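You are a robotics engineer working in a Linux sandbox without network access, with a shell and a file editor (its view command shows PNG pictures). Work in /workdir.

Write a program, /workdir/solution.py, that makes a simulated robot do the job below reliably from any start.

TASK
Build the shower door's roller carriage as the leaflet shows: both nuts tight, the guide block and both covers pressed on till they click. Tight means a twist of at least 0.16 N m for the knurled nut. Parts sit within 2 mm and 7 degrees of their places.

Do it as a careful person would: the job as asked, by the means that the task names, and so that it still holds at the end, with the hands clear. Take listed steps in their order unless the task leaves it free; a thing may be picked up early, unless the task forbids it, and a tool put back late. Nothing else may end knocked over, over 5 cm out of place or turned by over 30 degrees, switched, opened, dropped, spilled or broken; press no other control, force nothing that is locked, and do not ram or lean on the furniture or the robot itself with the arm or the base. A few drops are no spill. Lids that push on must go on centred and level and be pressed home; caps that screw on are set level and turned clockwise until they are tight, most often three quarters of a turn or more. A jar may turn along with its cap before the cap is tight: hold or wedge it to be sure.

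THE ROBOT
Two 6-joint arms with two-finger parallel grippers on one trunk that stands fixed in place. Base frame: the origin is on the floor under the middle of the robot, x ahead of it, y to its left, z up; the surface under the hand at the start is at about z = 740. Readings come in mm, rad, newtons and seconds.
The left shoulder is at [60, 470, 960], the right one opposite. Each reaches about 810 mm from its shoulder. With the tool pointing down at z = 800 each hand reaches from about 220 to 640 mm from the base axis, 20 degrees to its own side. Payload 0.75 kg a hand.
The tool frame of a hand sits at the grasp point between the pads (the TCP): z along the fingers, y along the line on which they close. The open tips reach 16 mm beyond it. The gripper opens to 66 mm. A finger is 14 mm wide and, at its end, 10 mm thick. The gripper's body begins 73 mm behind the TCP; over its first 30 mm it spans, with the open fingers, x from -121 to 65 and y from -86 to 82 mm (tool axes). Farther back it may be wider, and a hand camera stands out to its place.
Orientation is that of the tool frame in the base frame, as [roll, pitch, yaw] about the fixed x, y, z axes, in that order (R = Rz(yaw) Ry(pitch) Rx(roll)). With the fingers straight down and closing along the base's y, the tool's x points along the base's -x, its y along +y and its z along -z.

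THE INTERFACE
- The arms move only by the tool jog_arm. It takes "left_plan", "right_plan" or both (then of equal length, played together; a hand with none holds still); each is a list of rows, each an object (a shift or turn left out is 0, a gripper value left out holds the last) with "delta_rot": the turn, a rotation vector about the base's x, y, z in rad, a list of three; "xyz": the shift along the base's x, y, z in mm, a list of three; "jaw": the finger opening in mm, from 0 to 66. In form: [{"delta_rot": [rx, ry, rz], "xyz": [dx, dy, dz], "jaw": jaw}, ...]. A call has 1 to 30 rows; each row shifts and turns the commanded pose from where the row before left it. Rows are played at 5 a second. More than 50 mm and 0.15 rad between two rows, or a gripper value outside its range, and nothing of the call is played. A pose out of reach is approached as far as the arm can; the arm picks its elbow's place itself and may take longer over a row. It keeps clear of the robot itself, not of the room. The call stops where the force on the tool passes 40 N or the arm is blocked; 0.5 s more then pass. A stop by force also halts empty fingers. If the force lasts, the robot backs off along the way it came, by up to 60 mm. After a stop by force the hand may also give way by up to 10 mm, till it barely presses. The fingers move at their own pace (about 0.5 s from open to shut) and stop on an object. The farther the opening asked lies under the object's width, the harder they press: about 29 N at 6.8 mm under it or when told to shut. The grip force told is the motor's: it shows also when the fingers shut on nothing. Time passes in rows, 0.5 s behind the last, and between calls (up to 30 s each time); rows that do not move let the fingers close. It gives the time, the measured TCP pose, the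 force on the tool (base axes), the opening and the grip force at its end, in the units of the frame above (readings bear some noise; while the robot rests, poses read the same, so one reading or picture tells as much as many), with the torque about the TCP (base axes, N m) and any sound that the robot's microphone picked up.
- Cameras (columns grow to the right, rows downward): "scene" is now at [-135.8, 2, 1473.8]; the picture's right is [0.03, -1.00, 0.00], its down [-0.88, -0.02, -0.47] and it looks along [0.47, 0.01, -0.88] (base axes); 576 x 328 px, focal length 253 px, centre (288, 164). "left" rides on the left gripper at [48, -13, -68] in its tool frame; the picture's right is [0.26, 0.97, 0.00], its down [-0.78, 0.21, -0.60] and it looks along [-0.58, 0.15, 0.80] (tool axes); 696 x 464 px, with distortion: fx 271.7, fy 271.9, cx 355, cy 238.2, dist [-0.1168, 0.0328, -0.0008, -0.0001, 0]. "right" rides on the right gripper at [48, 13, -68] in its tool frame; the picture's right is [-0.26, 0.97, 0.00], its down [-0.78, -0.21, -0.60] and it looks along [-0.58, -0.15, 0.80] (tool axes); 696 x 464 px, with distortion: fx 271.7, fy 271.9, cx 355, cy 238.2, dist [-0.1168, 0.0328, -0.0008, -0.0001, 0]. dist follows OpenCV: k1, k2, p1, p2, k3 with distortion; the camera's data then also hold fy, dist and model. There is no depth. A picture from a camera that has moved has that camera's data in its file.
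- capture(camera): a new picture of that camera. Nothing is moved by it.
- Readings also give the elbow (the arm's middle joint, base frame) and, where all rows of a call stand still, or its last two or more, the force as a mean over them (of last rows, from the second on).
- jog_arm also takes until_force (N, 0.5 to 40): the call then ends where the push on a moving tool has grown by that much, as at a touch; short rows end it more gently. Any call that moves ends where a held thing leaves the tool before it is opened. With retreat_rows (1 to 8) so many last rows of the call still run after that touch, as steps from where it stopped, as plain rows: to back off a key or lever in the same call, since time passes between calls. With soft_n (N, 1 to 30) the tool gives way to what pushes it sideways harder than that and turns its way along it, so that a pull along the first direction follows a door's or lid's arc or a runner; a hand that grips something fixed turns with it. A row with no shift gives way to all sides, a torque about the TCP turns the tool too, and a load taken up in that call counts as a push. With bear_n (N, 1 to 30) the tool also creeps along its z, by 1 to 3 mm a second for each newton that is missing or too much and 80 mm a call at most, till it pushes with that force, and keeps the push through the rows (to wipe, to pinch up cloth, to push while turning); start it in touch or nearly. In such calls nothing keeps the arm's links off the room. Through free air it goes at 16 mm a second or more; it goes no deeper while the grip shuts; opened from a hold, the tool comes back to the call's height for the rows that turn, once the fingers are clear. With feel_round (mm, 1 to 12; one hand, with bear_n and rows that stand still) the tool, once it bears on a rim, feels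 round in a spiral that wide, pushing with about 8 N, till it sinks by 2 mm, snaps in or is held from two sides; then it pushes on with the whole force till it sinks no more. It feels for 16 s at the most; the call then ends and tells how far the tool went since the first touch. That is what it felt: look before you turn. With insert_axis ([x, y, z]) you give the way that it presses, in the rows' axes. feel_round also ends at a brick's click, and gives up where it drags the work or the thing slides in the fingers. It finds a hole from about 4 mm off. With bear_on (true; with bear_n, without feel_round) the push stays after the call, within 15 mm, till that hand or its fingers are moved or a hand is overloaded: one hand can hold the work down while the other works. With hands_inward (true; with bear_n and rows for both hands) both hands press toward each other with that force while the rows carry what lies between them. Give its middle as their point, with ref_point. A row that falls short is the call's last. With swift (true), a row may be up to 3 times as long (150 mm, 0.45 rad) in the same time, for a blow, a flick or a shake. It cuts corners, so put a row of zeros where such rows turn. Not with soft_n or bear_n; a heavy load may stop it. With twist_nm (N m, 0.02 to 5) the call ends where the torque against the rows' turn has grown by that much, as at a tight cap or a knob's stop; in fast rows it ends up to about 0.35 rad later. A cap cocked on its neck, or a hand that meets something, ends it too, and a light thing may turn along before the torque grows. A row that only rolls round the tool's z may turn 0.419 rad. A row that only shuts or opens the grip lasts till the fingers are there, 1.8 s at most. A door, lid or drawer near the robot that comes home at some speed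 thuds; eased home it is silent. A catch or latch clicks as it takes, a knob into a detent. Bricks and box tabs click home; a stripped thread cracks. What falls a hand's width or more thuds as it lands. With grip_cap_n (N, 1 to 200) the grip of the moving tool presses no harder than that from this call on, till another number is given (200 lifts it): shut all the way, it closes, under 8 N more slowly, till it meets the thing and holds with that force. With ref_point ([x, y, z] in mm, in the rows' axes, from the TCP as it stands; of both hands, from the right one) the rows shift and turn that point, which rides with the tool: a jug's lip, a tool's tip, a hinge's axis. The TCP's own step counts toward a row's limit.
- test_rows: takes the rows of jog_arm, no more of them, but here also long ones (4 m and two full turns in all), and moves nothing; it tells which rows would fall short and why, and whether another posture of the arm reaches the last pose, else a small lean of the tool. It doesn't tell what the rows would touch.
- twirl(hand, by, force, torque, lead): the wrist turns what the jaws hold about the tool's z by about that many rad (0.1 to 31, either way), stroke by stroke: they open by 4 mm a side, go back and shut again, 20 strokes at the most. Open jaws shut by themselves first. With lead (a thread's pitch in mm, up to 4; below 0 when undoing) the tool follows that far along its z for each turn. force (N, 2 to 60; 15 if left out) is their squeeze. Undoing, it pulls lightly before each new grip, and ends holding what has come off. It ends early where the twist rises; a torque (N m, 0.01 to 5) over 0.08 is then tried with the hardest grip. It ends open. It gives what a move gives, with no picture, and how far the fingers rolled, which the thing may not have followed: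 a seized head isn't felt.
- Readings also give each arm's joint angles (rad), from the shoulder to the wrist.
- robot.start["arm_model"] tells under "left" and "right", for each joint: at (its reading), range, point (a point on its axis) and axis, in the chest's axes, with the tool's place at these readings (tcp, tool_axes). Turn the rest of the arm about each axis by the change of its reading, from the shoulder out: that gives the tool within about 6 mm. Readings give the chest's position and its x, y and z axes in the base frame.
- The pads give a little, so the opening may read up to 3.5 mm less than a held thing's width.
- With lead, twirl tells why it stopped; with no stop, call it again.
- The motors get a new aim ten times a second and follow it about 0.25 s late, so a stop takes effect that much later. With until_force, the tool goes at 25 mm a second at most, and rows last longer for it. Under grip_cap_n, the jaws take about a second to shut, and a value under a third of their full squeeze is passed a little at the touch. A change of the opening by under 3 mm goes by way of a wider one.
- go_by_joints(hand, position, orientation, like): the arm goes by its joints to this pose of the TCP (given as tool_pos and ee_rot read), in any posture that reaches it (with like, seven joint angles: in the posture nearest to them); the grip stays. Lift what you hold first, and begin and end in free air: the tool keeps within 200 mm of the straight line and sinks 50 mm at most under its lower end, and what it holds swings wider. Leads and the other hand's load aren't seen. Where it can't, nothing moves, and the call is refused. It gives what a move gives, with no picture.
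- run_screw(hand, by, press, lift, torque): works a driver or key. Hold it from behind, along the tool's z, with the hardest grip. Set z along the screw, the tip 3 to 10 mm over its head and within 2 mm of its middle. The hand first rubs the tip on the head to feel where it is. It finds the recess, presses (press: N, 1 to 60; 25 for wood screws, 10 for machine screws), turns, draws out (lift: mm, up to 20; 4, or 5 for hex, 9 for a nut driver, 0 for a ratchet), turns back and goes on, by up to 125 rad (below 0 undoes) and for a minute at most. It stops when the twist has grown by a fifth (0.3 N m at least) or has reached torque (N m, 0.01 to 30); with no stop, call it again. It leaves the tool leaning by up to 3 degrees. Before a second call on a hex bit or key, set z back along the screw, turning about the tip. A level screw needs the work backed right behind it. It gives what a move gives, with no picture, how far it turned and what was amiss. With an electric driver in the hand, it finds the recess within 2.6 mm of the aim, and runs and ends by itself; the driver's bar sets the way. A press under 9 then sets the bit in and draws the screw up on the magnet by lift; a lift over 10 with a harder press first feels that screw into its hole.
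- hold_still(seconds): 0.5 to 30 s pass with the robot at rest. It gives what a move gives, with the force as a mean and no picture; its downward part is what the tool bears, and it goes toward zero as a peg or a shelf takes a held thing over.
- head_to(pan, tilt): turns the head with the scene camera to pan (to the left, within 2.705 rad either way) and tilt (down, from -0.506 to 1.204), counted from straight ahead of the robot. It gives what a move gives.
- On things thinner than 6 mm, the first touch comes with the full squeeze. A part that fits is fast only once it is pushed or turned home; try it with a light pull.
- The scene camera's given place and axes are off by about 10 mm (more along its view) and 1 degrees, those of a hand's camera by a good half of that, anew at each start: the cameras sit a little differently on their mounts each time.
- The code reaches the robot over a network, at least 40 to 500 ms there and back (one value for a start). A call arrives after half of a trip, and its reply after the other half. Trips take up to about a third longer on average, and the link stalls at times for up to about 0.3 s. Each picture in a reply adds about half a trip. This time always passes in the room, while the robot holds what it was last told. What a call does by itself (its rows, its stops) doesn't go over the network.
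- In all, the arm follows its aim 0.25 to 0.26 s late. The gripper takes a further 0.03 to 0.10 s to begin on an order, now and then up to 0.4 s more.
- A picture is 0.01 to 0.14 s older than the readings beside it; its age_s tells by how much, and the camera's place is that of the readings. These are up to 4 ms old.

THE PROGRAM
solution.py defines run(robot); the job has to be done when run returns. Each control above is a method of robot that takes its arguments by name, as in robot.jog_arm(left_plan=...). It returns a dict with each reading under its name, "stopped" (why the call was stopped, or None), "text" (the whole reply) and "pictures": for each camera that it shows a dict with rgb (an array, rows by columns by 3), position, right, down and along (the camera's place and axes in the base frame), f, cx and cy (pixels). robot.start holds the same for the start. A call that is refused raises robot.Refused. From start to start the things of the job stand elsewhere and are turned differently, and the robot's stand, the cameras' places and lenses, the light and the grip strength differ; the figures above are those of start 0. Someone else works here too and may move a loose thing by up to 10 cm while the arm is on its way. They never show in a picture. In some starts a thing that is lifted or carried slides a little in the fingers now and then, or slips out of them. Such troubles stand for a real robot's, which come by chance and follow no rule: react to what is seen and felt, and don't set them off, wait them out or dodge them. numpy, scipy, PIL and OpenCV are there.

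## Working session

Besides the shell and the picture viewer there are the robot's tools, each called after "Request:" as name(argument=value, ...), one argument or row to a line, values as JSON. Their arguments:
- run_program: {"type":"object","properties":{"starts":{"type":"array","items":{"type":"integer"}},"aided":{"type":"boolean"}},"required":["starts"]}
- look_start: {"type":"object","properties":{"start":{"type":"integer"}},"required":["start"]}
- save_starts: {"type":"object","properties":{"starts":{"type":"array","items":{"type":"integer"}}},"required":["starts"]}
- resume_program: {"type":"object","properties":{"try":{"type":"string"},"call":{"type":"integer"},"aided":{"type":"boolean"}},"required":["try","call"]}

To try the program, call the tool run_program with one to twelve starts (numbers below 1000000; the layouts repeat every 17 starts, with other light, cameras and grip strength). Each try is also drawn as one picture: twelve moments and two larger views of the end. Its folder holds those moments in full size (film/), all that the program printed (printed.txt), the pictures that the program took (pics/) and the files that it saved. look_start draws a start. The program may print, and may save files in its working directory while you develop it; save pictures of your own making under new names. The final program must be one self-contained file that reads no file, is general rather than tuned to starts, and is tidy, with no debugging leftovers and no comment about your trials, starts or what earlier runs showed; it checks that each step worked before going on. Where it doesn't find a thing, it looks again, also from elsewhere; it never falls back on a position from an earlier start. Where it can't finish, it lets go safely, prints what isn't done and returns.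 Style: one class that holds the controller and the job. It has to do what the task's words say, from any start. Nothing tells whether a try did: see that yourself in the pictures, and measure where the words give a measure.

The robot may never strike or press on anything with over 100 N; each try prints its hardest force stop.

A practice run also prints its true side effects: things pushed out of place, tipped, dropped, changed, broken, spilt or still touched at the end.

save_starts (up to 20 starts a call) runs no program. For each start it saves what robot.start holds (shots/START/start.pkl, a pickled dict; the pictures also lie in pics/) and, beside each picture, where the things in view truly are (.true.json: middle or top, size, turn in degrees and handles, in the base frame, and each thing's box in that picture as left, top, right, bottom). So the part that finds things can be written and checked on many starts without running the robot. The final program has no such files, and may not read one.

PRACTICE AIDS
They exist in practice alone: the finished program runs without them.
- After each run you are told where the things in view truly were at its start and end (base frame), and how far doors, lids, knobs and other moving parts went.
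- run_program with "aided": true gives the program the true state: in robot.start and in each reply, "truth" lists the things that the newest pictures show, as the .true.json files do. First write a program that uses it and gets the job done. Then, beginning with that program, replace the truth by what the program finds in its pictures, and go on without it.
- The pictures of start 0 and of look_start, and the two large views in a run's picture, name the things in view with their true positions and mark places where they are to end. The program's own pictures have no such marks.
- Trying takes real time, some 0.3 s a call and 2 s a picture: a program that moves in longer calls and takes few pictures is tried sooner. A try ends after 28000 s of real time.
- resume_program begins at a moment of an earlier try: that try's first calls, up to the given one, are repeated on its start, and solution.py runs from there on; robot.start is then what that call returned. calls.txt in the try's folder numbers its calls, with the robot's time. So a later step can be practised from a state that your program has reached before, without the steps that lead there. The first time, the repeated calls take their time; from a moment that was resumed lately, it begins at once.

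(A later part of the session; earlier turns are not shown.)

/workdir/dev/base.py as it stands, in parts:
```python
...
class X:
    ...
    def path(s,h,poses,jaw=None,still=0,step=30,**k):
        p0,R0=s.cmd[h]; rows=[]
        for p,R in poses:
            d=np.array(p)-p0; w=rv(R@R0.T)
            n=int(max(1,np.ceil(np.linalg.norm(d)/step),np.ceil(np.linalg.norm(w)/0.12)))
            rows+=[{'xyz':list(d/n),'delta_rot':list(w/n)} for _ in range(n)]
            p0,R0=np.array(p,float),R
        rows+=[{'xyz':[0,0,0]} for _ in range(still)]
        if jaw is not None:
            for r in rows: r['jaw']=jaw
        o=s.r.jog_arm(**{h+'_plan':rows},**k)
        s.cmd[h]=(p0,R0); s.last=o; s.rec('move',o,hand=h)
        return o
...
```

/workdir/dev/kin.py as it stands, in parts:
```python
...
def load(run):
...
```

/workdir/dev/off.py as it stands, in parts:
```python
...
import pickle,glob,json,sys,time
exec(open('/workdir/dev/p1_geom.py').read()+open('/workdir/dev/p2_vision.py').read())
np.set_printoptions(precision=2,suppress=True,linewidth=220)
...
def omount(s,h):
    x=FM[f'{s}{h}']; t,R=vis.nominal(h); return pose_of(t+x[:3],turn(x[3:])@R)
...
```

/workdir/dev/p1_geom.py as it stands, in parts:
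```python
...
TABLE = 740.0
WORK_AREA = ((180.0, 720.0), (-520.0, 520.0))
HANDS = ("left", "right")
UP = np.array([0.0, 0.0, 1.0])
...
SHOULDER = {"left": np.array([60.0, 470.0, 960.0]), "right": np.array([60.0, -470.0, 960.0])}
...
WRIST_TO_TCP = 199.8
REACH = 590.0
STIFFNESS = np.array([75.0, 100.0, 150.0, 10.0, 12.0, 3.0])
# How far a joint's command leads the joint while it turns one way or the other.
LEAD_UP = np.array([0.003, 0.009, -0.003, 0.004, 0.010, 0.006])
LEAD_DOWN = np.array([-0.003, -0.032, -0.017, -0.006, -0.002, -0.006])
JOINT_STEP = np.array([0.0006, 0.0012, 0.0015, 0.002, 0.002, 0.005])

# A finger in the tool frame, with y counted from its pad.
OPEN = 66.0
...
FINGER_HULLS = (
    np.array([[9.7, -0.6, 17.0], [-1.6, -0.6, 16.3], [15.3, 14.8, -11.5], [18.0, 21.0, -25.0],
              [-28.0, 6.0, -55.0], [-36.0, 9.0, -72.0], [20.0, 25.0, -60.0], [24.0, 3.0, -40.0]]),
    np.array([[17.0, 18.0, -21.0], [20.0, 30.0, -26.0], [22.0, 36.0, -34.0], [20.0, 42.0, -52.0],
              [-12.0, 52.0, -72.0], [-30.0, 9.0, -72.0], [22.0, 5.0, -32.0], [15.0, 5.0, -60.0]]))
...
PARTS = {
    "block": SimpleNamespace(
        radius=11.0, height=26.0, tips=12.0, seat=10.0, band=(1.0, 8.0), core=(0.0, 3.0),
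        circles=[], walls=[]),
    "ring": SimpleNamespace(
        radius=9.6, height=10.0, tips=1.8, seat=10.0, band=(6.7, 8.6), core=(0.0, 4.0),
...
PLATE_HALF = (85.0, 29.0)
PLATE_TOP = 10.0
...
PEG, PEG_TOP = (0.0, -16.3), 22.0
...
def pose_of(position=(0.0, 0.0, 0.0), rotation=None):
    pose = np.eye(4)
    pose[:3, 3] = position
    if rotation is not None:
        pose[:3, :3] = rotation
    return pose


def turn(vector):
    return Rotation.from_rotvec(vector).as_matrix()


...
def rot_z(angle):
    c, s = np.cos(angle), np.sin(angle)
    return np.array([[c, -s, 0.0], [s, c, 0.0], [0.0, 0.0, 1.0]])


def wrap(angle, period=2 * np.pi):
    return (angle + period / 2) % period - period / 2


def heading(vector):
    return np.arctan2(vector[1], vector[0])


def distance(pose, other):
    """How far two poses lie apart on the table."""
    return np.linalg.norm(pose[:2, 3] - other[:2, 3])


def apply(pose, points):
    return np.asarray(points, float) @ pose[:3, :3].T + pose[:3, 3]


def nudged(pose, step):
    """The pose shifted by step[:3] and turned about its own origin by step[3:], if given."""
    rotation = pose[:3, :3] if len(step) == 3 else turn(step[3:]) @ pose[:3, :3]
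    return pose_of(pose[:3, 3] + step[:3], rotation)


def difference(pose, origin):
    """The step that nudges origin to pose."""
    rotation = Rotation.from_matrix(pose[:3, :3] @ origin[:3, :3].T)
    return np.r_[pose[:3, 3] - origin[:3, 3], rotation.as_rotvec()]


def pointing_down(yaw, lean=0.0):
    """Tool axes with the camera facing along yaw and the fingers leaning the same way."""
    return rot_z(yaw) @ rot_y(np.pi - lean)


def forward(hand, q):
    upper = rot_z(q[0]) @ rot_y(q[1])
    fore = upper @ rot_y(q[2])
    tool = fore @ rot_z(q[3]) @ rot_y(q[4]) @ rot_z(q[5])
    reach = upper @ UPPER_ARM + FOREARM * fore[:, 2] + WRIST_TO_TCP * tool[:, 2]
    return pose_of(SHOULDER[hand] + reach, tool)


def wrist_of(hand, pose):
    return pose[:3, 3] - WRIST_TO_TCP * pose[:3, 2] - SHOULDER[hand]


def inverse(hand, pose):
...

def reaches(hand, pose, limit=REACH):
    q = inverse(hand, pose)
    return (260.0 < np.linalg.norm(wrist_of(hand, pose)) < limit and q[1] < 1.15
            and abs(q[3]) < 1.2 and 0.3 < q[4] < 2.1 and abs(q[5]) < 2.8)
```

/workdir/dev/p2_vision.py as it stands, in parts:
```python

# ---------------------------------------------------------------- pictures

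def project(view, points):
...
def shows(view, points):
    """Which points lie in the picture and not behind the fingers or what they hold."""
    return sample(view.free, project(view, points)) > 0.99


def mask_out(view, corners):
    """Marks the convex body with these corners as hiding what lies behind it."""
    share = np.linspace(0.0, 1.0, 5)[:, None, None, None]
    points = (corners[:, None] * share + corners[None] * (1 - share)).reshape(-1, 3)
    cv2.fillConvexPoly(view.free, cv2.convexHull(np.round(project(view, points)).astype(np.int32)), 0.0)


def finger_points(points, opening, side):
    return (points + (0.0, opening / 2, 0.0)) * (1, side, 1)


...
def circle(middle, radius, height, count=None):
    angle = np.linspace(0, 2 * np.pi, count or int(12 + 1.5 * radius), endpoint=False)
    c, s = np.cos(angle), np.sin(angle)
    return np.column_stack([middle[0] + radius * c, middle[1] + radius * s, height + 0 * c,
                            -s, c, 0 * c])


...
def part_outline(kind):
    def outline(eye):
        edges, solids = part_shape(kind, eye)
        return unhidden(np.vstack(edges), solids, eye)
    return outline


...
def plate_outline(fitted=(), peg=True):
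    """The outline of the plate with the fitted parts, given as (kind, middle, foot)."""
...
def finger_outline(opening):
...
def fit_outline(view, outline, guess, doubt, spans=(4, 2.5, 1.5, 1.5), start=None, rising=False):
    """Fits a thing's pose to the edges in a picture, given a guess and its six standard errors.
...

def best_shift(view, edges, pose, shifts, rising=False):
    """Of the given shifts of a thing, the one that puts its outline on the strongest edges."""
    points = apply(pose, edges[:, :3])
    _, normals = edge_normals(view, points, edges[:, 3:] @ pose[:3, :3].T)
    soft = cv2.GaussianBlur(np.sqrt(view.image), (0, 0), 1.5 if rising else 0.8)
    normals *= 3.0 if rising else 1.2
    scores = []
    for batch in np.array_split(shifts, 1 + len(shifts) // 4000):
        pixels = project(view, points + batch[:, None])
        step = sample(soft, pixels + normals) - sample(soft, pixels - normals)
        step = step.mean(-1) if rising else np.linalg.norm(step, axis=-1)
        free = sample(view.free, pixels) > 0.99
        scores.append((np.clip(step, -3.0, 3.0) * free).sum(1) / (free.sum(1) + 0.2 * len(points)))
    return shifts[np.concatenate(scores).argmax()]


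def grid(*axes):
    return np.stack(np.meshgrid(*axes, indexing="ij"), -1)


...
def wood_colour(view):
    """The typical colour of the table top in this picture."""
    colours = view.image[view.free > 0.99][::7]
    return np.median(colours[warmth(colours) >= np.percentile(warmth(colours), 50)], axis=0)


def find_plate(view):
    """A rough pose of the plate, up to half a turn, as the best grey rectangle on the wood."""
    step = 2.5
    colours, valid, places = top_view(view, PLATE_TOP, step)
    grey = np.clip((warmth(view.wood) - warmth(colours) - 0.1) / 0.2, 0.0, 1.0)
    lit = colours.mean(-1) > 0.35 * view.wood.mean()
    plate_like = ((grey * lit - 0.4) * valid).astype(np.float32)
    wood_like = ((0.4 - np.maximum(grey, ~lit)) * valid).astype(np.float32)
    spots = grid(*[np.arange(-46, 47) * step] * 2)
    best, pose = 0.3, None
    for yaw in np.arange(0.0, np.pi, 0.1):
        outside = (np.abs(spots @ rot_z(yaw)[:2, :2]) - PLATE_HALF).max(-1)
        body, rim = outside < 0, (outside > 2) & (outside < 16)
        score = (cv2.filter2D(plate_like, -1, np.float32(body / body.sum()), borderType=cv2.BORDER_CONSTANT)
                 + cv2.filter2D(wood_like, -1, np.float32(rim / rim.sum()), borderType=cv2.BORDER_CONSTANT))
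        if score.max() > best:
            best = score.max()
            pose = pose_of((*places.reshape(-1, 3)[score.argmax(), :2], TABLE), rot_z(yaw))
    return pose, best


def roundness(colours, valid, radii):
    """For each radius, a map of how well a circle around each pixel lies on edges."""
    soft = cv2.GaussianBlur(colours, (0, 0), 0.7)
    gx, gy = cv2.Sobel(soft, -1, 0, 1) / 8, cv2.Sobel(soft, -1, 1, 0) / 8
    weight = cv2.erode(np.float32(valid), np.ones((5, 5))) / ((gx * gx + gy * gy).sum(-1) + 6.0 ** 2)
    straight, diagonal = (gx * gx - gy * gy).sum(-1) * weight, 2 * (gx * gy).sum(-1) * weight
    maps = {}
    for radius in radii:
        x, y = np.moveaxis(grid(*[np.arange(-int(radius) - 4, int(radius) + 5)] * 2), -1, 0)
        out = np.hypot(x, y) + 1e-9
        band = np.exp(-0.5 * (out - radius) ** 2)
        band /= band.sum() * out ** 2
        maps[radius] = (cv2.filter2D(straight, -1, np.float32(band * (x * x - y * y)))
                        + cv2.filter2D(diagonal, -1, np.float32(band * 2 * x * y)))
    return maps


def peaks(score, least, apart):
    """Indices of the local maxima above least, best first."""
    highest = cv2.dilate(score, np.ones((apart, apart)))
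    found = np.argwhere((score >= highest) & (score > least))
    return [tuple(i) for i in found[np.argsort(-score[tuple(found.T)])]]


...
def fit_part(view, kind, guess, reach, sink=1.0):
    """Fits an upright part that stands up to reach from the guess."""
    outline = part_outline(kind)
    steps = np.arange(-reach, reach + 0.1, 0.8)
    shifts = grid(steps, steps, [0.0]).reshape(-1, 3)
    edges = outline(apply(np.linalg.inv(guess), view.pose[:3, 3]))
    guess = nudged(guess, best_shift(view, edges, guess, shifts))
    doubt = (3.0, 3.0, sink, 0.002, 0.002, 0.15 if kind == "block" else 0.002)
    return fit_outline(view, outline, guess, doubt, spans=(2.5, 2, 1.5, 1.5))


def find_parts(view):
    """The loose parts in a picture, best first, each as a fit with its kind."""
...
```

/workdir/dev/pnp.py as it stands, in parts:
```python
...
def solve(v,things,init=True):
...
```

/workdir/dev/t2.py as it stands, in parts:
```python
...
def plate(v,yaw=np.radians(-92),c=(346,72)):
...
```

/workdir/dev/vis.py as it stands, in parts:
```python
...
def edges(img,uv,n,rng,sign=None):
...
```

```bash
cd /workdir/dev; export OMP_NUM_THREADS=1 OPENBLAS_NUM_THREADS=1
python3 - <<'E'
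s=open('p1_geom.py').read()
s=s.replace('''REACH = 590.0
''','''REACH = 597.0
CAMERA_AT = np.array([47.5, 12.5, -68.0])
CAMERA_TURN = np.radians([14.85, 36.65])
''')
s=s.replace('''# A finger in the tool frame''','''# How far off the arm's model may be: joint zeros, the arm's stand, the camera's shift and turn.
MODEL_DOUBT = np.array([0.02, 0.02, 0.025, 0.05, 0.05, 0.05] + [3.0] * 3 + [0.4] * 3 + [0.004] * 3)

# A finger in the tool frame''')
s=s.replace('''def reaches(hand, pose, limit=REACH):
    q = inverse(hand, pose)
    return (260.0 < np.linalg.norm(wrist_of(hand, pose)) < limit and q[1] < 1.15
            and abs(q[3]) < 1.2 and 0.3 < q[4] < 2.1 and abs(q[5]) < 2.8)
''','''def drawn_mount(hand):
    """Where the hand's camera is meant to sit in the tool frame."""
    side = -1 if hand == "left" else 1
    axes = rot_z(np.pi / 2 + side * CAMERA_TURN[0]) @ turn((-CAMERA_TURN[1], 0.0, 0.0))
    return pose_of(CAMERA_AT * (1, side, 1), axes)


def camera_pose(picture):
    axes = np.column_stack([picture["right"], picture["down"], picture["along"]])
    return pose_of(picture["position"], Rotation.from_matrix(axes).as_matrix())
''')
open('p1_geom.py','w').write(s)
E
cat > p3_job.py <<'E'


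class Unfinished(Exception):
    """A step that could not be done."""


class CarriageBuilder:
    """Drives both arms and builds the carriage."""

    def __init__(self, robot):
        self.robot = robot
        self.arms = [SimpleNamespace(hand=hand, mount=drawn_mount(hand), model=np.zeros(15), held=None,
                                     lead_up=LEAD_UP.copy(), lead_down=LEAD_DOWN.copy())
                     for hand in HANDS]
        self.take_readings(robot.start)
        for arm in self.arms:
            arm.command = arm.read
            arm.told_mount = np.linalg.inv(arm.read) @ camera_pose(robot.start["pictures"][arm.hand])
        self.plate = None
        self.loose = []
        self.fitted = []
        self.sightings = []

    # ------------------------------------------------------------ the arms' model

    def take_readings(self, reply):
        self.reply = reply
        for arm in self.arms:
            axes = Rotation.from_euler("xyz", reply[f"{arm.hand}_ee_rot"]).as_matrix()
            arm.read = pose_of(reply[f"{arm.hand}_tool_pos"], axes)
            arm.q = inverse(arm.hand, arm.read)
            arm.opening = reply[f"{arm.hand}_width"]

    def tool(self, arm, q=None, model=None):
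        """The true pose of the tool at these joint readings."""
        q, model = arm.q if q is None else q, arm.model if model is None else model
        return nudged(forward(arm.hand, q + model[:6]), model[6:9])

    def camera(self, arm, q, model=None):
        model = arm.model if model is None else model
        return self.tool(arm, q, model) @ nudged(np.eye(4), model[9:]) @ arm.mount

    def joints(self, arm, pose):
        """The joint readings at which the tool truly has this pose."""
        return inverse(arm.hand, nudged(pose, -arm.model[6:9])) - arm.model[:6]

    def reaches(self, arm, pose, limit=REACH):
        q = self.joints(arm, pose)
        stretch = np.linalg.norm(wrist_of(arm.hand, nudged(pose, -arm.model[6:9])))
        return (240.0 < stretch < limit and q[1] < 1.15 and q[2] > 0.4 and abs(q[3]) < 1.2
                and 0.3 < q[4] < 2.1 and abs(q[5]) < 2.85)

    def within_reach(self, arm, pose, limit=REACH - 4.0):
        """The pose, drawn level towards the shoulder as far as the arm needs."""
        wrist = wrist_of(arm.hand, nudged(pose, -arm.model[6:9]))
        out = np.hypot(*wrist[:2])
        room = np.clip(out, 200.0, np.sqrt(limit ** 2 - wrist[2] ** 2))
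        return nudged(pose, np.r_[wrist[:2] * (room / out - 1), 0.0])

    def outward(self, arm, pose):
        return heading(pose[:3, 3] - SHOULDER[arm.hand])

    # ------------------------------------------------------------ moving

    def commanded(self, arm):
        return inverse(arm.hand, arm.command)

    def play(self, arm, commands, jaw=None):
        """Sends the arm through these commanded joint angles; tells whether it was stopped."""
        rows = []
        for command in commands:
            pose = forward(arm.hand, command)
            step = difference(pose, arm.command)
            count = int(max(np.linalg.norm(step[:3]) / 48.0, np.linalg.norm(step[3:]) / 0.145)) + 1
            rows += [{"xyz": list(step[:3] / count), "delta_rot": list(step[3:] / count)}] * count
            arm.command = pose
        if jaw is not None:
            rows = [dict(row, jaw=float(np.clip(jaw, 0.0, OPEN))) for row in rows]
        for first in range(0, len(rows), 30):
            self.take_readings(self.robot.jog_arm(**{f"{arm.hand}_plan": rows[first:first + 30]}))
            if self.reply["stopped"]:
                arm.command = arm.read
                return True
        return False

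    def follow(self, arm, poses, jaw=None, pace=40.0, free=True):
        """Moves the tool along straight lines, leading each joint by what its friction takes."""
        command, at, commands = self.commanded(arm), arm.q, []
        start, origin = self.tool(arm), arm.q
        run = np.zeros(6)
        for pose in poses:
            goal = self.joints(arm, pose)
            step = difference(pose, start)
            count = int(max(np.linalg.norm(step[:3]) / pace, np.abs(goal - origin).max() / 0.12,
                            np.linalg.norm(step[3:]) / 0.12)) + 1
            for share in np.arange(1, count + 1) / count:
                axes = self.tool(arm, origin + share * (goal - origin))[:3, :3]
                q = self.joints(arm, pose_of(start[:3, 3] + share * step[:3], axes))
                moving = np.abs(q - at) > JOINT_STEP
                lead = np.where(q > at, arm.lead_up, arm.lead_down)
                if not commands:
                    commands.append(np.where(moving, self.edge_of_slip(arm, q > at), command))
                run = np.where(moving, np.where(run * (q - at) > 0, run, 0.0) + q - at, run)
                command, at = np.where(moving, q + lead, command), np.where(moving, q, at)
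                commands.append(command)
            start, origin = pose, goal
        stopped = self.play(arm, commands, jaw)
        if free and not stopped:
            miss = np.where(np.abs(run) > 0.015, np.clip(at - arm.q, -0.03, 0.03), 0.0)
            arm.lead_up += miss * np.where(run > 0, 0.6, 0.3)
            arm.lead_down += miss * np.where(run > 0, 0.3, 0.6)
        return stopped

    def edge_of_slip(self, arm, rising, share=0.75):
        """The commands at which the joints are just about to turn up or down."""
        middle, half = (arm.lead_up + arm.lead_down) / 2, share * (arm.lead_up - arm.lead_down) / 2
        command = self.commanded(arm)
        return np.where(rising, np.maximum(command, arm.q + middle + half),
                        np.minimum(command, arm.q + middle - half))

    def settle(self, arm, pose, level=0.7, upright=1.0, tries=6):
        """Corrects the joints until the tool is this near to the pose, sideways and in height."""
        goal = self.joints(arm, pose)
        for _ in range(tries):
            off = difference(self.tool(arm), pose)
            if np.hypot(*off[:2]) < level and abs(off[2]) < upright and np.linalg.norm(off[3:]) < 0.015:
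                return True
            miss = goal - arm.q
            command = self.edge_of_slip(arm, miss > 0) + 0.9 * miss
            self.play(arm, [np.where(np.abs(miss) > JOINT_STEP, command, self.commanded(arm))])
        return False

    def travel(self, arm, pose, height, jaw=None):
        """Goes up to this height of the TCP, across, and down to the pose."""
        for other in self.arms:
            if other is not arm:
                self.park(other)
        here = self.tool(arm)
        way = [self.within_reach(arm, nudged(end, UP * (height - end[2, 3])))
               for end in (here, pose) if end[2, 3] < height - 3.0]
        return self.follow(arm, way + [pose], jaw)

    def park(self, arm):
        rest = pose_of((340.0, np.sign(SHOULDER[arm.hand][1]) * 420.0, 1000.0), pointing_down(0.0))
        here = self.tool(arm)
        if distance(here, rest) > 40.0 or here[2, 3] < 960.0:
            above = self.within_reach(arm, nudged(here, UP * max(0.0, 880.0 - here[2, 3])))
            self.follow(arm, [above, rest])

    def set_jaw(self, arm, opening):
        self.play(arm, [self.commanded(arm)] * 2, opening)

    # ------------------------------------------------------------ seeing

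    def look(self, arm):
        picture = self.robot.capture(camera=arm.hand)["pictures"][arm.hand]
        view = SimpleNamespace(
            arm=arm, opening=arm.opening, image=np.float32(picture["rgb"]), dist=picture["dist"],
            q=inverse(arm.hand, camera_pose(picture) @ np.linalg.inv(arm.told_mount)),
            focal=np.array([picture["f"], picture["fy"]]), centre=np.array([picture["cx"], picture["cy"]]))
        return self.prepare(view)

    def prepare(self, view):
        """Gives a view its pose, masks the fingers in it and evens out its brightness."""
        view.pose = view.arm.mount
        view.free = np.pad(np.ones(np.array(view.image.shape[:2]) - 6, np.float32), 3)
        for hull in FINGER_HULLS:
            for side in (-1, 1):
                mask_out(view, finger_points(hull, view.opening, side))
        view.pose = self.camera(view.arm, view.q)
        wood = wood_colour(view)
        view.image, view.wood = view.image * (150.0 / wood.mean()), wood * (150.0 / wood.mean())
        return view

    def measure_mount(self, arm, views):
        """Finds where the camera truly sits on the hand from the fingers' edges."""
        doubt = np.array([6.0, 6.0, 6.0, 0.008, 0.008, 0.008])
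        bare = [SimpleNamespace(**{**vars(view), "pose": arm.mount, "free": np.ones_like(view.free)})
                for view in views]
        steps = np.arange(-18.0, 18.1, 1.5)
        shifts = grid(steps, steps, steps).reshape(-1, 3)
        scores = sum(shift_scores(view, finger_outline(view.opening), np.eye(4), shifts, True)
                     for view in bare)
        start = pose_of(shifts[scores.argmax()])
        information, pull = np.diag(doubt ** -2.0), np.zeros(6)
        for view in bare:
            fit = fit_outline(view, lambda eye: finger_outline(view.opening), np.eye(4), doubt,
                              (6, 4, 2, 2), start, rising=True)
            if fit.match > 0.5:
                information += fit.information
                pull += fit.information @ difference(fit.pose, np.eye(4))
        arm.mount = np.linalg.inv(nudged(np.eye(4), np.linalg.solve(information, pull))) @ arm.mount

    def viewpoint(self, arm, target, yaw, lean, away):
        """A tool pose from which the camera sees the target above the fingertips."""
        camera = pose_of(rotation=pointing_down(yaw, lean)) @ arm.mount
        seen = apply(camera, away * np.array([0.0, -0.34, 0.94]))
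        return self.within_reach(arm, pose_of(target - seen, pointing_down(yaw, lean)))

    def fit_plate(self, view, guess, rough):
        """The plate near the guess, the right way round, or None. Rough allows for a poor model."""
        fitted = [(part.kind, part.place, PARTS[part.kind].seat) for part in self.fitted]
        outline = plate_outline(fitted, peg=False)
        doubt = (10.0, 10.0, 10.0, 0.06, 0.06, 0.1) if rough else (5.0, 5.0, 1.5, 0.006, 0.006, 0.1)
        fit = fit_outline(view, outline, guess, doubt, (8, 6, 4, 2.5, 1.5, 1.5))
        return fit if fit.seen > 0.3 and fit.match > 0.5 else None

    def search_plate(self, view, rough):
        """The plate anywhere in the view, with its peg on the side where it shows best."""
        for guess in find_plate(view):
            fit = self.fit_plate(view, guess, rough)
            if fit:
                ways = [fit.pose, fit.pose @ pose_of(rotation=rot_z(np.pi))]
                mark = part_outline("block") if self.fitted else peg_outline
                spot = pose_of((*PEG, PLATE_TOP)) if self.fitted else np.eye(4)
                matches = [fit_outline(view, mark, way @ spot, [0.3] * 3 + [0.001] * 3, (1.5,)).match
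                           for way in ways]
                fit.pose, fit.sure = ways[np.argmax(matches)], abs(matches[0] - matches[1])
                return fit
        return None

    # ------------------------------------------------------------ calibration and survey

    def add_sighting(self, view, fit, thing):
        """Keeps a fit, in the camera's own axes, for the calibration."""
        information = fit.information.copy()
        if thing.kind != "plate":
            information[3:], information[:, 3:] = 0.0, 0.0
        ray = fit.pose[:3, 3] - view.pose[:3, 3]
        floor = np.diag([0.4] * 3 + [0.004] * 3) ** 2
        floor[:3, :3] += np.outer(ray, ray) * (0.003 if thing.kind == "plate" else 0.02) ** 2
        information = information @ np.linalg.inv(np.eye(6) + floor @ information)
        axes = np.kron(np.eye(2), view.pose[:3, :3])
        self.sightings.append(SimpleNamespace(
            arm=view.arm, q=view.q, thing=thing, pose=np.linalg.inv(view.pose) @ fit.pose,
            information=axes.T @ information @ axes))

    def calibrate(self):
        """Fits both arms' models and the things' places to all sightings."""
        things = list({id(seen.thing): seen.thing for seen in self.sightings}.values())
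        column = {id(arm): 15 * i for i, arm in enumerate(self.arms)}
        column.update({id(thing): 30 + 3 * i for i, thing in enumerate(things)})
        prior = np.r_[MODEL_DOUBT, MODEL_DOUBT, np.tile((100.0, 100.0, 1.0), len(things))] ** -2.0
        for scale in (40.0, 15.0, 6.0, 3.0, 3.0, 3.0):
            normal = np.diag(prior)
            pull = -prior * np.r_[self.arms[0].model, self.arms[1].model, np.zeros(3 * len(things))]
            for seen in self.sightings:
                arm, first = seen.arm, column[id(seen.thing)]
                camera = self.camera(arm, seen.q)
                pose = camera @ seen.pose
                slope = np.zeros((6, len(prior)))
                for i, step in enumerate(1e-3 * np.diag(MODEL_DOUBT)):
                    moved = self.camera(arm, seen.q, arm.model + step) @ seen.pose
                    slope[:, column[id(arm)] + i] = difference(moved, pose) / step[i]
                slope[(0, 1, 5), (first, first + 1, first + 2)] = -1.0
                miss = difference(seen.thing.pose, pose)
                miss[5] = wrap(miss[5], np.pi)
                axes = np.kron(np.eye(2), camera[:3, :3])
                weight = axes @ seen.information @ axes.T
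                seen.miss = np.sqrt(abs(miss @ weight @ miss))
                weight /= 1 + (seen.miss / scale) ** 2
                normal += slope.T @ weight @ slope
                pull += slope.T @ weight @ miss
            step = np.linalg.solve(normal, pull)
            for arm in self.arms:
                arm.model = arm.model + step[column[id(arm)]:][:15]
            for thing in things:
                x, y, yaw = step[column[id(thing)]:][:3]
                thing.pose = nudged(thing.pose, (x, y, 0.0, 0.0, 0.0, yaw))

    def sweep(self, arm, spots, yaw=0.0, height=930.0):
        """Views of this arm's half of the table."""
        side = np.sign(SHOULDER[arm.hand][1])
        for i, (x, y, lean) in enumerate(spots):
            pose = self.within_reach(arm, pose_of((x, side * y, height), pointing_down(side * yaw, lean)))
            self.travel(arm, pose, min(height, 880.0), jaw=(OPEN, 25.0, OPEN)[min(i, 2)])
            yield self.look(arm)

    def study_plate(self, arm):
        """Looks at the plate from several sides, which shows how the arm's readings are off."""
        votes, count = 0.0, 0
        for yaw, lean, away in ((0.0, 0.0, 230.0), (-1.0, 0.0, 190.0), (-0.4, -0.25, 190.0),
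                                (0.4, 0.25, 200.0), (1.0, 0.0, 190.0), (1.7, 0.0, 200.0),
                                (-1.7, 0.0, 200.0), (0.0, 0.1, 260.0)):
            yaw += self.outward(arm, self.plate.pose)
            self.travel(arm, self.viewpoint(arm, self.plate.pose[:3, 3], yaw, lean, away), 850.0, OPEN)
            view = self.look(arm)
            fit = self.search_plate(view, rough=True)
            if fit and distance(fit.pose, self.plate.pose) < 70.0:
                agrees = fit.pose[:3, 0] @ self.plate.pose[:3, 0] > 0
                votes += fit.sure if agrees else -fit.sure
                fit.pose = fit.pose if agrees else fit.pose @ pose_of(rotation=rot_z(np.pi))
                self.add_sighting(view, fit, self.plate)
                self.calibrate()
                count += 1
                if count == 6:
                    break
        return votes, count

    def note_parts(self, view):
        """Adds the parts that show in a view to the list of loose parts; gives (fit, part) pairs."""
        noted = []
        for fit in find_parts(view):
            if self.off_plate(fit.pose[:3, 3]) < 0.0:
                continue
            part = next((part for part in self.loose
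                         if part.kind == fit.kind and distance(part.pose, fit.pose) < 16.0), None)
            if part is None:
                part = SimpleNamespace(kind=fit.kind, pose=level(fit.pose), evidence=0.0)
                self.loose.append(part)
            part.evidence += (fit.match - 0.4) * 250.0 / np.linalg.norm(fit.pose[:3, 3] - view.pose[:3, 3])
            noted.append((fit, part))
        return noted

    def off_plate(self, points):
        """How far these points lie outside the plate, seen from above."""
        local = apply(np.linalg.inv(self.plate.pose), points)
        return (np.abs(local[..., :2]) - PLATE_HALF).max(-1)

    def survey(self):
        """Calibrates the cameras and the arms, and finds the plate and the parts."""
        views = []
        for arm in self.arms:
            own = list(self.sweep(arm, SURVEY))
            self.measure_mount(arm, own)
            views += [self.prepare(view) for view in own]
        fits = [fit for fit in (self.search_plate(view, rough=True) for view in views) if fit]
        if not fits:
            raise Unfinished("the plate was not found")
        best = max(fits, key=lambda fit: fit.seen * fit.match)
        self.plate = SimpleNamespace(kind="plate", pose=level(best.pose))
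        results = [self.study_plate(arm) for arm in self.arms[::-1]]
        for view in views:
            view.pose = self.camera(view.arm, view.q)
            for fit, part in self.note_parts(view):
                self.add_sighting(view, fit, part)
        self.calibrate()
        if sum(votes for votes, _ in results) < 0:
            self.plate.pose = self.plate.pose @ pose_of(rotation=rot_z(np.pi))
E
python3 - <<'E'
s=open('p1_geom.py').read()
s=s.replace('''HANDS = (''','''# Where a hand looks at its half of the table: x, y and lean.
SURVEY = ((270.0, 320.0, 0.0), (400.0, 320.0, 0.0), (510.0, 320.0, 0.25),
          (510.0, 110.0, 0.25), (400.0, 100.0, 0.0), (270.0, 100.0, 0.0))
HANDS = (''')
s=s.replace('''def apply(pose, points):''','''def level(pose, height=TABLE):
    """The pose set upright at this height."""
    return pose_of((*pose[:2, 3], height), rot_z(heading(pose[:, 0])))


def apply(pose, points):''')
open('p1_geom.py','w').write(s)
s=open('p2_vision.py').read()
s=s.replace('''def best_shift(view, edges, pose, shifts, rising=False):
    """Of the given shifts of a thing, the one that puts its outline on the strongest edges."""''','''def shift_scores(view, edges, pose, shifts, rising=False):
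    """For each shift of a thing, how strong the edges are that its outline then lies on."""''')
s=s.replace("return shifts[np.concatenate(scores).argmax()]","return np.concatenate(scores)")
s=s.replace("nudged(guess, best_shift(view, edges, guess, shifts))","nudged(guess, shifts[shift_scores(view, edges, guess, shifts).argmax()])")
a=s.index('    best, pose = 0.3, None'); b=s.index('def roundness')
s=s[:a]+'''    yaws, scores = np.arange(0.0, np.pi, 0.1), []
    for yaw in yaws:
        outside = (np.abs(spots @ rot_z(yaw)[:2, :2]) - PLATE_HALF).max(-1)
        body, rim = outside < 0, (outside > 2) & (outside < 16)
        scores.append(sum(cv2.filter2D(image, -1, np.float32(area / area.sum()), borderType=cv2.BORDER_CONSTANT)
                          for image, area in ((plate_like, body), (wood_like, rim))))
    best = np.argmax(scores, axis=0)
    return [pose_of((*places[index][:2], TABLE), rot_z(yaws[best[index]]))
            for index in peaks(np.max(scores, axis=0), 0.3, 21)[:3]]


'''+s[b:]
s=s.replace('"""A rough pose of the plate, up to half a turn, as the best grey rectangle on the wood."""','"""Rough poses of the plate, up to half a turn: the best grey rectangles on the wood."""')
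open('p2_vision.py','w').write(s)
s=open('p3_job.py').read()
s=s.replace("level=0.7, upright=1.0","sideways=0.7, upright=1.0").replace("np.hypot(*off[:2]) < level and","np.hypot(*off[:2]) < sideways and")
open('p3_job.py','w').write(s)
E
cat > t9.py <<'E'
from off import *
exec(open('p3_job.py').read())
for s in range(0,17,2):
    d=pickle.load(open(f'../shots/{s}/start.pkl','rb'))
    R=SimpleNamespace(start=d,capture=lambda camera:d); b=CarriageBuilder(R)
    for a in b.arms:
        t=time.time(); b.measure_mount(a,[b.look(a)]); print(s,a.hand,difference(a.mount,omount(s,a.hand))*[1,1,1,57,57,57],difference(a.mount,drawn_mount(a.hand))[:3],'%.1f'%(time.time()-t))
E
python3 t9.py
```

```text
0 left [ 0.04  0.01  0.06  0.01 -0.04  0.  ] [-5.32 -0.51 -3.25] 0.7
0 right [-0.02 -0.11 -0.06 -0.05  0.03 -0.04] [ 4.53  3.89 -9.33] 0.5
2 left [-0.02  0.   -0.    0.    0.01  0.  ] [ 0.31 -2.36  7.15] 0.5
2 right [ 0.06 -0.19 -0.   -0.07 -0.02 -0.08] [ 8.01  3.47 -4.55] 0.5
4 left [-0.01  0.04  0.    0.02  0.01  0.02] [-6.41  9.43 13.21] 0.5
4 right [-0.06 -0.04 -0.06 -0.02  0.05 -0.02] [-7.99 -2.51 -0.31] 0.4
6 left [ 0.12  0.1   0.11  0.04 -0.1   0.04] [ 7.25 -7.33 -2.94] 0.4
6 right [ 0.01 -0.16 -0.05 -0.06  0.01 -0.07] [ 5.57 -2.81  4.97] 0.4
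8 left [ 0.    0.08 -0.05  0.05  0.01  0.03] [-3.33 -5.87  0.32] 0.4
8 right [-0.11 -0.01 -0.12 -0.01  0.1  -0.01] [ 6.   -3.25 -2.12] 0.4
10 left [ 0.03  0.04  0.04  0.02 -0.03  0.02] [-2.22  0.92 -2.33] 0.5
10 right [-0.01 -0.04 -0.01 -0.02  0.02 -0.02] [ 3.87  2.38 -1.54] 0.5
12 left [-0.07  0.09 -0.09  0.04  0.07  0.03] [ 9.19 -0.72 -3.73] 0.5
12 right [ 0.02 -0.04  0.03 -0.02 -0.03 -0.02] [ 3.   -1.99  7.81] 0.5
14 left [-0.01  0.06  0.    0.03  0.01  0.03] [-4.97  1.85  7.01] 0.5
14 right [ 0.04 -0.02  0.05 -0.02 -0.04  0.  ] [-7.63 -0.72 -0.82] 0.5
16 left [-0.02  0.01 -0.02  0.    0.02  0.01] [-1.97  2.84  2.83] 0.5
16 right [-0.1  -0.03 -0.11 -0.02  0.08 -0.01] [  8.52   2.06 -11.13] 0.4
```

```bash
cd /workdir/dev; export OMP_NUM_THREADS=1 OPENBLAS_NUM_THREADS=1
cat > dbg.py <<'E'


# ================================================================ DEBUG WRAPPER
import pickle, time, base64, traceback, copy
np.set_printoptions(precision=2, suppress=True, linewidth=200)


class Spy:
    def __init__(s, robot):
        s.r = robot; s.start = robot.start; s.Refused = robot.Refused; s.log = []; s.n = 0; s.truth = robot.start.get('truth'); s.tag = ''
    def __getattr__(s, name):
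        def call(**k):
            o = getattr(s.r, name)(**k); s.n += 1
            if o.get('truth'): s.truth = o['truth']
            d = {a: b for a, b in o.items() if a != 'pictures'}; d.update(n=s.n, call=name, args=k, tag=s.tag); s.log.append(d)
            if o.get('stopped'): print(f'[{s.n}] STOPPED', o['stopped'])
            for l in o['text'].splitlines():
                if 'sound' in l.lower() or 'heard' in l.lower() or 'short' in l.lower(): print(f'[{s.n}]', l[:200])
            return o
        return call


def overlay(v, items, name, zoom=2):
    im = cv2.resize(np.clip(v.image[..., ::-1], 0, 255).astype(np.uint8), None, fx=zoom, fy=zoom, interpolation=cv2.INTER_CUBIC)
    for outline, pose, col in items:
        P = apply(pose, outline(apply(np.linalg.inv(pose), v.pose[:3, 3]))[:, :3])
        if len(P):
            for u in project(v, P)[shows(v, P)]: cv2.circle(im, tuple(np.round((u + .5) * zoom - .5).astype(int)), 1, col, -1)
    cv2.imwrite(name + '.jpg', im, [1, 88])


def checkpoint(b, label=''):
    d = {k: v for k, v in vars(b).items() if k not in ('robot', 'reply')}
    pickle.dump(d, open(f'state_{b.robot.n}.pkl', 'wb')); print(f'[{b.robot.n}] checkpoint {label}')


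def near_truth(b, kind, pose):
    T = [t for t in (b.robot.truth or []) if kind in t['name'].split()]
    return min(T, key=lambda t: np.linalg.norm(np.array(t['centre'][:2]) - pose[:2, 3])) if T else None


def run(robot):
    spy = Spy(robot); b = Dbg(spy)
    if STATE:
        vars(b).update(pickle.loads(base64.b64decode(STATE[1]))); spy.n = STATE[0]
    t = time.process_time()
    try:
        main(b)
    except Exception:
        traceback.print_exc(file=__import__('sys').stdout)
    print('calls', spy.n, 'cpu %.0f' % (time.process_time() - t))
    pickle.dump(spy.log, open('log.pkl', 'wb'))
E
cat > mk.py <<'E'
import sys,base64,re
src=''.join(open('/workdir/dev/'+f).read() for f in('p1_geom.py','p2_vision.py','p3_job.py'))
if len(sys.argv)>1:
    src+=open('/workdir/dev/dbg.py').read()
    st='None'
    if len(sys.argv)>2: st=repr((int(re.findall(r'state_(\d+)',sys.argv[2])[0]),base64.b64encode(open(sys.argv[2],'rb').read()).decode()))
    src+='\nSTATE='+st+'\n'+open('/workdir/dev/'+sys.argv[1]).read()
compile(src,'s','exec'); open('/workdir/solution.py','w').write(src); print(len(src.splitlines()),'lines')
E
cat > e1.py <<'E'
class Dbg(CarriageBuilder): pass
def main(b):
    b.survey(); checkpoint(b)
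    for a in b.arms: print(a.hand,'off',np.degrees(a.model[:6]),a.model[6:12],np.degrees(a.model[12:]),'lead',a.lead_up*1e3,a.lead_down*1e3)
    print('plate miss',np.array([s.miss for s in b.sightings if s.thing.kind=='plate']))
    print('part miss',np.percentile([s.miss for s in b.sightings if s.thing.kind!='plate'],[50,90,100]))
    print('plate',b.plate.pose[:2,3],np.degrees(heading(b.plate.pose[:,0])))
    print('; '.join('%s %.0f %.0f e%.1f'%(p.kind,*p.pose[:2,3],p.evidence) for p in sorted(b.loose,key=lambda p:(p.kind,-p.evidence))))
E
python3 mk.py e1.py
```

```text
934 lines
```

Request:
run_program(
  starts=[0,1,5,12],
  aided=true,
)

```text
start 0: the program ran to its end; ended at 106 s after 53 calls; force stops 0; side effects: none; picture: runs/007_start0/film.png
truly, at the start (base frame, mm): carriage plate middle [364.0, -115.0, 768.0], turned 159.0 degrees; spacer ring middle [535.0, -78.0, 745.0], turned 0.0 degrees; ball bearing middle [339.0, 60.0, 747.0], turned 34.0 degrees; grooved wheel middle [456.0, 8.0, 749.0], turned 159.0 degrees; spacer ring middle [489.0, -223.0, 745.0], turned 118.0 degrees; ball bearing middle [504.0, -126.0, 747.0], turned -66.0 degrees; grooved wheel middle [379.0, -244.0, 749.0], turned 125.0 degrees; knurled nut middle [473.0, 81.0, 747.0], turned -146.0 degrees; axle cover middle [463.0, 230.0, 750.0], turned -49.0 degrees; knurled nut middle [449.0, -333.0, 747.0], turned -120.0 degrees; axle cover middle [476.0, 139.0, 750.0], turned 166.0 degrees; guide block middle [359.0, -394.0, 753.0], turned -46.0 degrees
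truly, at the end (base frame, mm): carriage plate middle [364.0, -115.0, 768.0], turned 159.0 degrees; spacer ring middle [535.0, -78.0, 745.0], turned 0.0 degrees; ball bearing middle [339.0, 60.0, 747.0], turned 34.0 degrees; grooved wheel middle [456.0, 8.0, 749.0], turned 159.0 degrees; spacer ring middle [489.0, -223.0, 745.0], turned 118.0 degrees; ball bearing middle [504.0, -126.0, 747.0], turned -66.0 degrees; grooved wheel middle [379.0, -244.0, 749.0], turned 125.0 degrees; knurled nut middle [473.0, 81.0, 747.0], turned -146.0 degrees; axle cover middle [463.0, 230.0, 750.0], turned -49.0 degrees; knurled nut middle [449.0, -333.0, 747.0], turned -120.0 degrees; axle cover middle [476.0, 139.0, 750.0], turned 166.0 degrees; guide block middle [359.0, -394.0, 753.0], turned -46.0 degrees; leaflet middle [761.0, 26.0, 873.0], turned -80.0 degrees
[53] checkpoint 
left off [-1.07 -0.07  0.95  1.87 -2.84 -2.01] [-1.03 -1.07  1.59 -0.18  0.16 -0.06] [ 0.25 -0.2  -0.01] lead [ -1.32  13.83 -11.83  22.56  10.25  -0.92] [ -6.71 -14.38 -35.48   1.95 -15.47  -3.88]
right off [-1.04  0.33  0.1  -0.35  2.71 -0.48] [ 1.02  1.08  2.9   0.03 -0.91 -0.52] [-0.11 -0.29 -0.  ] lead [ -3.71  16.81   0.8   -3.06  -0.89 -12.07] [ -4.65 -17.64 -15.59 -13.51 -11.71  -1.01]
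plate miss [5.16 1.77 2.25 1.39 1.16 6.28 3.73 5.77 7.85 3.03 6.61 4.55]
part miss [ 2.66  5.99 26.81]
plate [ 361.35 -123.77] 158.83710691586873
bearing 501 -135 e1.0; bearing 335 51 e0.9; bearing 344 46 e0.2; block 352 -402 e1.2; block 702 104 e0.2; block 707 -99 e0.1; cover 473 129 e0.7; cover 470 128 e0.3; cover 471 220 e0.3; cover 453 216 e0.3; nut 443 -342 e1.5; nut 468 71 e1.3; nut 482 67 e0.3; ring 532 -88 e1.6; ring 484 -233 e1.5; ring 457 -10 e0.1; wheel 373 -252 e1.0; wheel 451 -2 e0.5
calls 53 cpu 64

start 1: the program ran to its end; ended at 122 s after 53 calls; force stops 0; side effects: none; picture: runs/007_start1/film.png
truly, at the start (base frame, mm): carriage plate middle [346.0, 72.0, 768.0], turned -92.0 degrees; spacer ring middle [368.0, 197.0, 745.0], turned -56.0 degrees; ball bearing middle [330.0, 288.0, 747.0], turned -4.0 degrees; grooved wheel middle [423.0, 309.0, 749.0], turned 89.0 degrees; spacer ring middle [452.0, -120.0, 745.0], turned -106.0 degrees; ball bearing middle [279.0, -164.0, 747.0], turned -153.0 degrees; grooved wheel middle [449.0, -24.0, 749.0], turned 105.0 degrees; knurled nut middle [341.0, -85.0, 747.0], turned 151.0 degrees; axle cover middle [267.0, 123.0, 750.0], turned 144.0 degrees; knurled nut middle [424.0, 165.0, 747.0], turned -2.0 degrees; axle cover middle [484.0, 162.0, 750.0], turned 137.0 degrees; guide block middle [339.0, -249.0, 753.0], turned -110.0 degrees; leaflet middle [697.0, 54.0, 873.0], turned -96.0 degrees
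truly, at the end (base frame, mm): carriage plate middle [346.0, 72.0, 768.0], turned -92.0 degrees; spacer ring middle [368.0, 197.0, 745.0], turned -56.0 degrees; ball bearing middle [330.0, 288.0, 747.0], turned -4.0 degrees; grooved wheel middle [423.0, 309.0, 749.0], turned 89.0 degrees; spacer ring middle [452.0, -120.0, 745.0], turned -106.0 degrees; ball bearing middle [279.0, -164.0, 747.0], turned -153.0 degrees; grooved wheel middle [449.0, -24.0, 749.0], turned 105.0 degrees; knurled nut middle [341.0, -85.0, 747.0], turned 151.0 degrees; axle cover middle [267.0, 123.0, 750.0], turned 144.0 degrees; knurled nut middle [424.0, 165.0, 747.0], turned -2.0 degrees; guide block middle [339.0, -249.0, 753.0], turned -110.0 degrees; leaflet middle [697.0, 54.0, 873.0], turned -96.0 degrees
[53] checkpoint 
left off [-0.55 -0.01 -0.66  0.29 -1.1   4.06] [ 0.03 -0.12 -3.43 -0.05 -0.57  0.11] [ 0.21 -0.24  0.03] lead [-0.83  1.56 10.7   6.56  2.13 -5.05] [ -5.23 -39.33 -14.36  -8.96 -18.01  -0.42]
right off [ 0.73  0.19  0.05 -3.53 -1.04  2.42] [-0.03  0.12  0.86 -0.31 -0.16 -0.09] [-0.02  0.11  0.02] lead [ 10.     9.08  31.86 -17.47 -19.78  10.04] [  7.58 -39.89  -4.75 -23.81 -39.77   0.47]
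plate miss [14.4   3.98  3.98  3.27  2.59  3.17  2.36  2.23  4.27  2.28  1.69  1.54]
part miss [ 0.62  1.62 29.83]
plate [351.95  67.72] -91.79224802817073
bearing 283 -169 e1.1; bearing 336 285 e1.0; block 343 -253 e0.9; block 662 169 e0.3; cover 490 158 e1.0; cover 273 120 e0.7; cover 491 158 e0.6; cover 702 207 e0.2; cover 635 122 e0.1; cover 686 128 e0.1; nut 430 161 e1.3; nut 346 -89 e1.3; ring 457 -125 e1.7; ring 374 194 e1.3; wheel 429 305 e1.4; wheel 454 -29 e0.9
calls 53 cpu 67

start 5: the program ran to its end; ended at 112 s after 53 calls; force stops 0; side effects: none; picture: runs/007_start5/film.png
truly, at the start (base frame, mm): carriage plate middle [462.0, 74.0, 768.0], turned -86.0 degrees; spacer ring middle [473.0, 356.0, 745.0], turned 9.0 degrees; ball bearing middle [365.0, 189.0, 747.0], turned 88.0 degrees; grooved wheel middle [601.0, 191.0, 749.0], turned -62.0 degrees; spacer ring middle [572.0, 100.0, 745.0], turned -95.0 degrees; ball bearing middle [433.0, -74.0, 747.0], turned -105.0 degrees; grooved wheel middle [540.0, -207.0, 749.0], turned 93.0 degrees; knurled nut middle [502.0, -267.0, 747.0], turned -179.0 degrees; axle cover middle [429.0, 284.0, 750.0], turned -143.0 degrees; knurled nut middle [359.0, 128.0, 747.0], turned -149.0 degrees; axle cover middle [543.0, -59.0, 750.0], turned 2.0 degrees; guide block middle [638.0, -134.0, 753.0], turned -173.0 degrees
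truly, at the end (base frame, mm): carriage plate middle [462.0, 74.0, 768.0], turned -86.0 degrees; ball bearing middle [365.0, 189.0, 747.0], turned 88.0 degrees; grooved wheel middle [601.0, 191.0, 749.0], turned -62.0 degrees; spacer ring middle [572.0, 100.0, 745.0], turned -95.0 degrees; ball bearing middle [433.0, -74.0, 747.0], turned -105.0 degrees; grooved wheel middle [540.0, -207.0, 749.0], turned 93.0 degrees; knurled nut middle [502.0, -267.0, 747.0], turned -179.0 degrees; axle cover middle [429.0, 284.0, 750.0], turned -143.0 degrees; knurled nut middle [359.0, 128.0, 747.0], turned -149.0 degrees; axle cover middle [543.0, -59.0, 750.0], turned 2.0 degrees; guide block middle [638.0, -134.0, 753.0], turned -173.0 degrees; leaflet middle [784.0, -50.0, 873.0], turned -89.0 degrees
[53] checkpoint 
left off [-1.49  0.01 -0.19  4.13 -2.02  0.99] [-0.38 -0.64 -1.69  0.33  0.04  0.08] [ 0.27 -0.02  0.01] lead [-3.08 -4.23 24.62 10.86 -6.33  2.45] [ -5.58 -45.3   -1.9    7.6  -29.62   2.5 ]
right off [ 0.47  0.1   0.07 -1.6  -1.61  0.72] [ 0.38  0.64  0.03  0.09  0.24 -0.14] [ 0.05 -0.    0.  ] lead [  9.14  31.61  15.61  -8.68 -15.95  14.23] [  6.31 -14.76 -37.19 -22.94 -32.76   5.9 ]
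plate miss [4.61 3.1  4.25 2.68 2.05 2.03 6.73 2.67 3.99 2.28 1.63 1.04]
part miss [0.67 1.25 1.67]
plate [467.48  74.78] -86.51165054794832
bearing 438 -75 e1.4; bearing 371 190 e1.0; block 643 -135 e1.2; cover 549 -59 e1.3; cover 436 285 e1.1; nut 365 129 e1.5; nut 507 -267 e1.4; nut 491 -259 e0.1; ring 578 100 e1.6; ring 480 357 e0.9; ring 208 -106 e0.1; wheel 545 -207 e1.4; wheel 607 191 e1.2
calls 53 cpu 68

start 12: the program ran to its end; ended at 105 s after 51 calls; force stops 0; side effects: none; picture: runs/007_start12/film.png
truly, at the start (base frame, mm): carriage plate middle [285.0, -6.0, 768.0], turned 122.0 degrees; spacer ring middle [441.0, 10.0, 745.0], turned 170.0 degrees; ball bearing middle [518.0, 266.0, 747.0], turned 43.0 degrees; grooved wheel middle [531.0, 1.0, 749.0], turned 52.0 degrees; spacer ring middle [340.0, -289.0, 745.0], turned -83.0 degrees; ball bearing middle [429.0, 83.0, 747.0], turned 99.0 degrees; grooved wheel middle [326.0, -227.0, 749.0], turned 111.0 degrees; knurled nut middle [401.0, -41.0, 747.0], turned 16.0 degrees; axle cover middle [366.0, 136.0, 750.0], turned 19.0 degrees; knurled nut middle [316.0, 275.0, 747.0], turned -179.0 degrees; axle cover middle [435.0, -112.0, 750.0], turned 22.0 degrees; guide block middle [421.0, -321.0, 753.0], turned -128.0 degrees
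truly, at the end (base frame, mm): carriage plate middle [285.0, -6.0, 768.0], turned 122.0 degrees; spacer ring middle [441.0, 10.0, 745.0], turned 170.0 degrees; ball bearing middle [518.0, 266.0, 747.0], turned 43.0 degrees; grooved wheel middle [531.0, 1.0, 749.0], turned 52.0 degrees; spacer ring middle [340.0, -289.0, 745.0], turned -83.0 degrees; ball bearing middle [429.0, 83.0, 747.0], turned 99.0 degrees; grooved wheel middle [326.0, -227.0, 749.0], turned 111.0 degrees; knurled nut middle [401.0, -41.0, 747.0], turned 16.0 degrees; axle cover middle [366.0, 136.0, 750.0], turned 19.0 degrees; knurled nut middle [316.0, 275.0, 747.0], turned -179.0 degrees; axle cover middle [435.0, -112.0, 750.0], turned 22.0 degrees; guide block middle [421.0, -321.0, 753.0], turned -128.0 degrees; leaflet middle [723.0, -49.0, 873.0], turned -99.0 degrees
[51] checkpoint 
left off [-0.41  0.12  0.06  0.98 -2.24  2.64] [-0.73 -0.15  1.8  -0.1  -0.06 -0.13] [ 0.03 -0.11  0.02] lead [-0.04 25.08 -7.47 18.85 12.   -5.13] [ -5.27 -18.34 -31.29  -2.99  -0.7    0.67]
right off [-1.06  0.33  0.25  2.64 -1.45  4.87] [ 0.73  0.15  4.72 -0.25  0.27  0.03] [-0.38  0.02  0.03] lead [ 10.97  14.7   23.86 -17.68  -3.24  15.66] [  8.48 -23.06 -15.82 -20.55 -20.34   7.34]
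plate miss [ 1.17  2.51  1.32  2.24  8.58  5.83  6.98  8.73 12.25  3.96  3.36  1.95]
part miss [0.82 1.94 4.12]
plate [289.6   -5.27] 121.87438221483728
bearing 434 83 e1.5; bearing 524 266 e1.1; block 425 -321 e1.4; block 639 -138 e0.2; block 705 59 e0.1; cover 372 136 e1.7; cover 439 -112 e1.3; cover 664 -173 e0.1; cover 663 -211 e0.1; nut 405 -40 e1.8; nut 321 276 e1.3; ring 445 10 e1.3; ring 343 -288 e1.3; wheel 536 0 e1.3; wheel 329 -226 e1.0
calls 51 cpu 65
```

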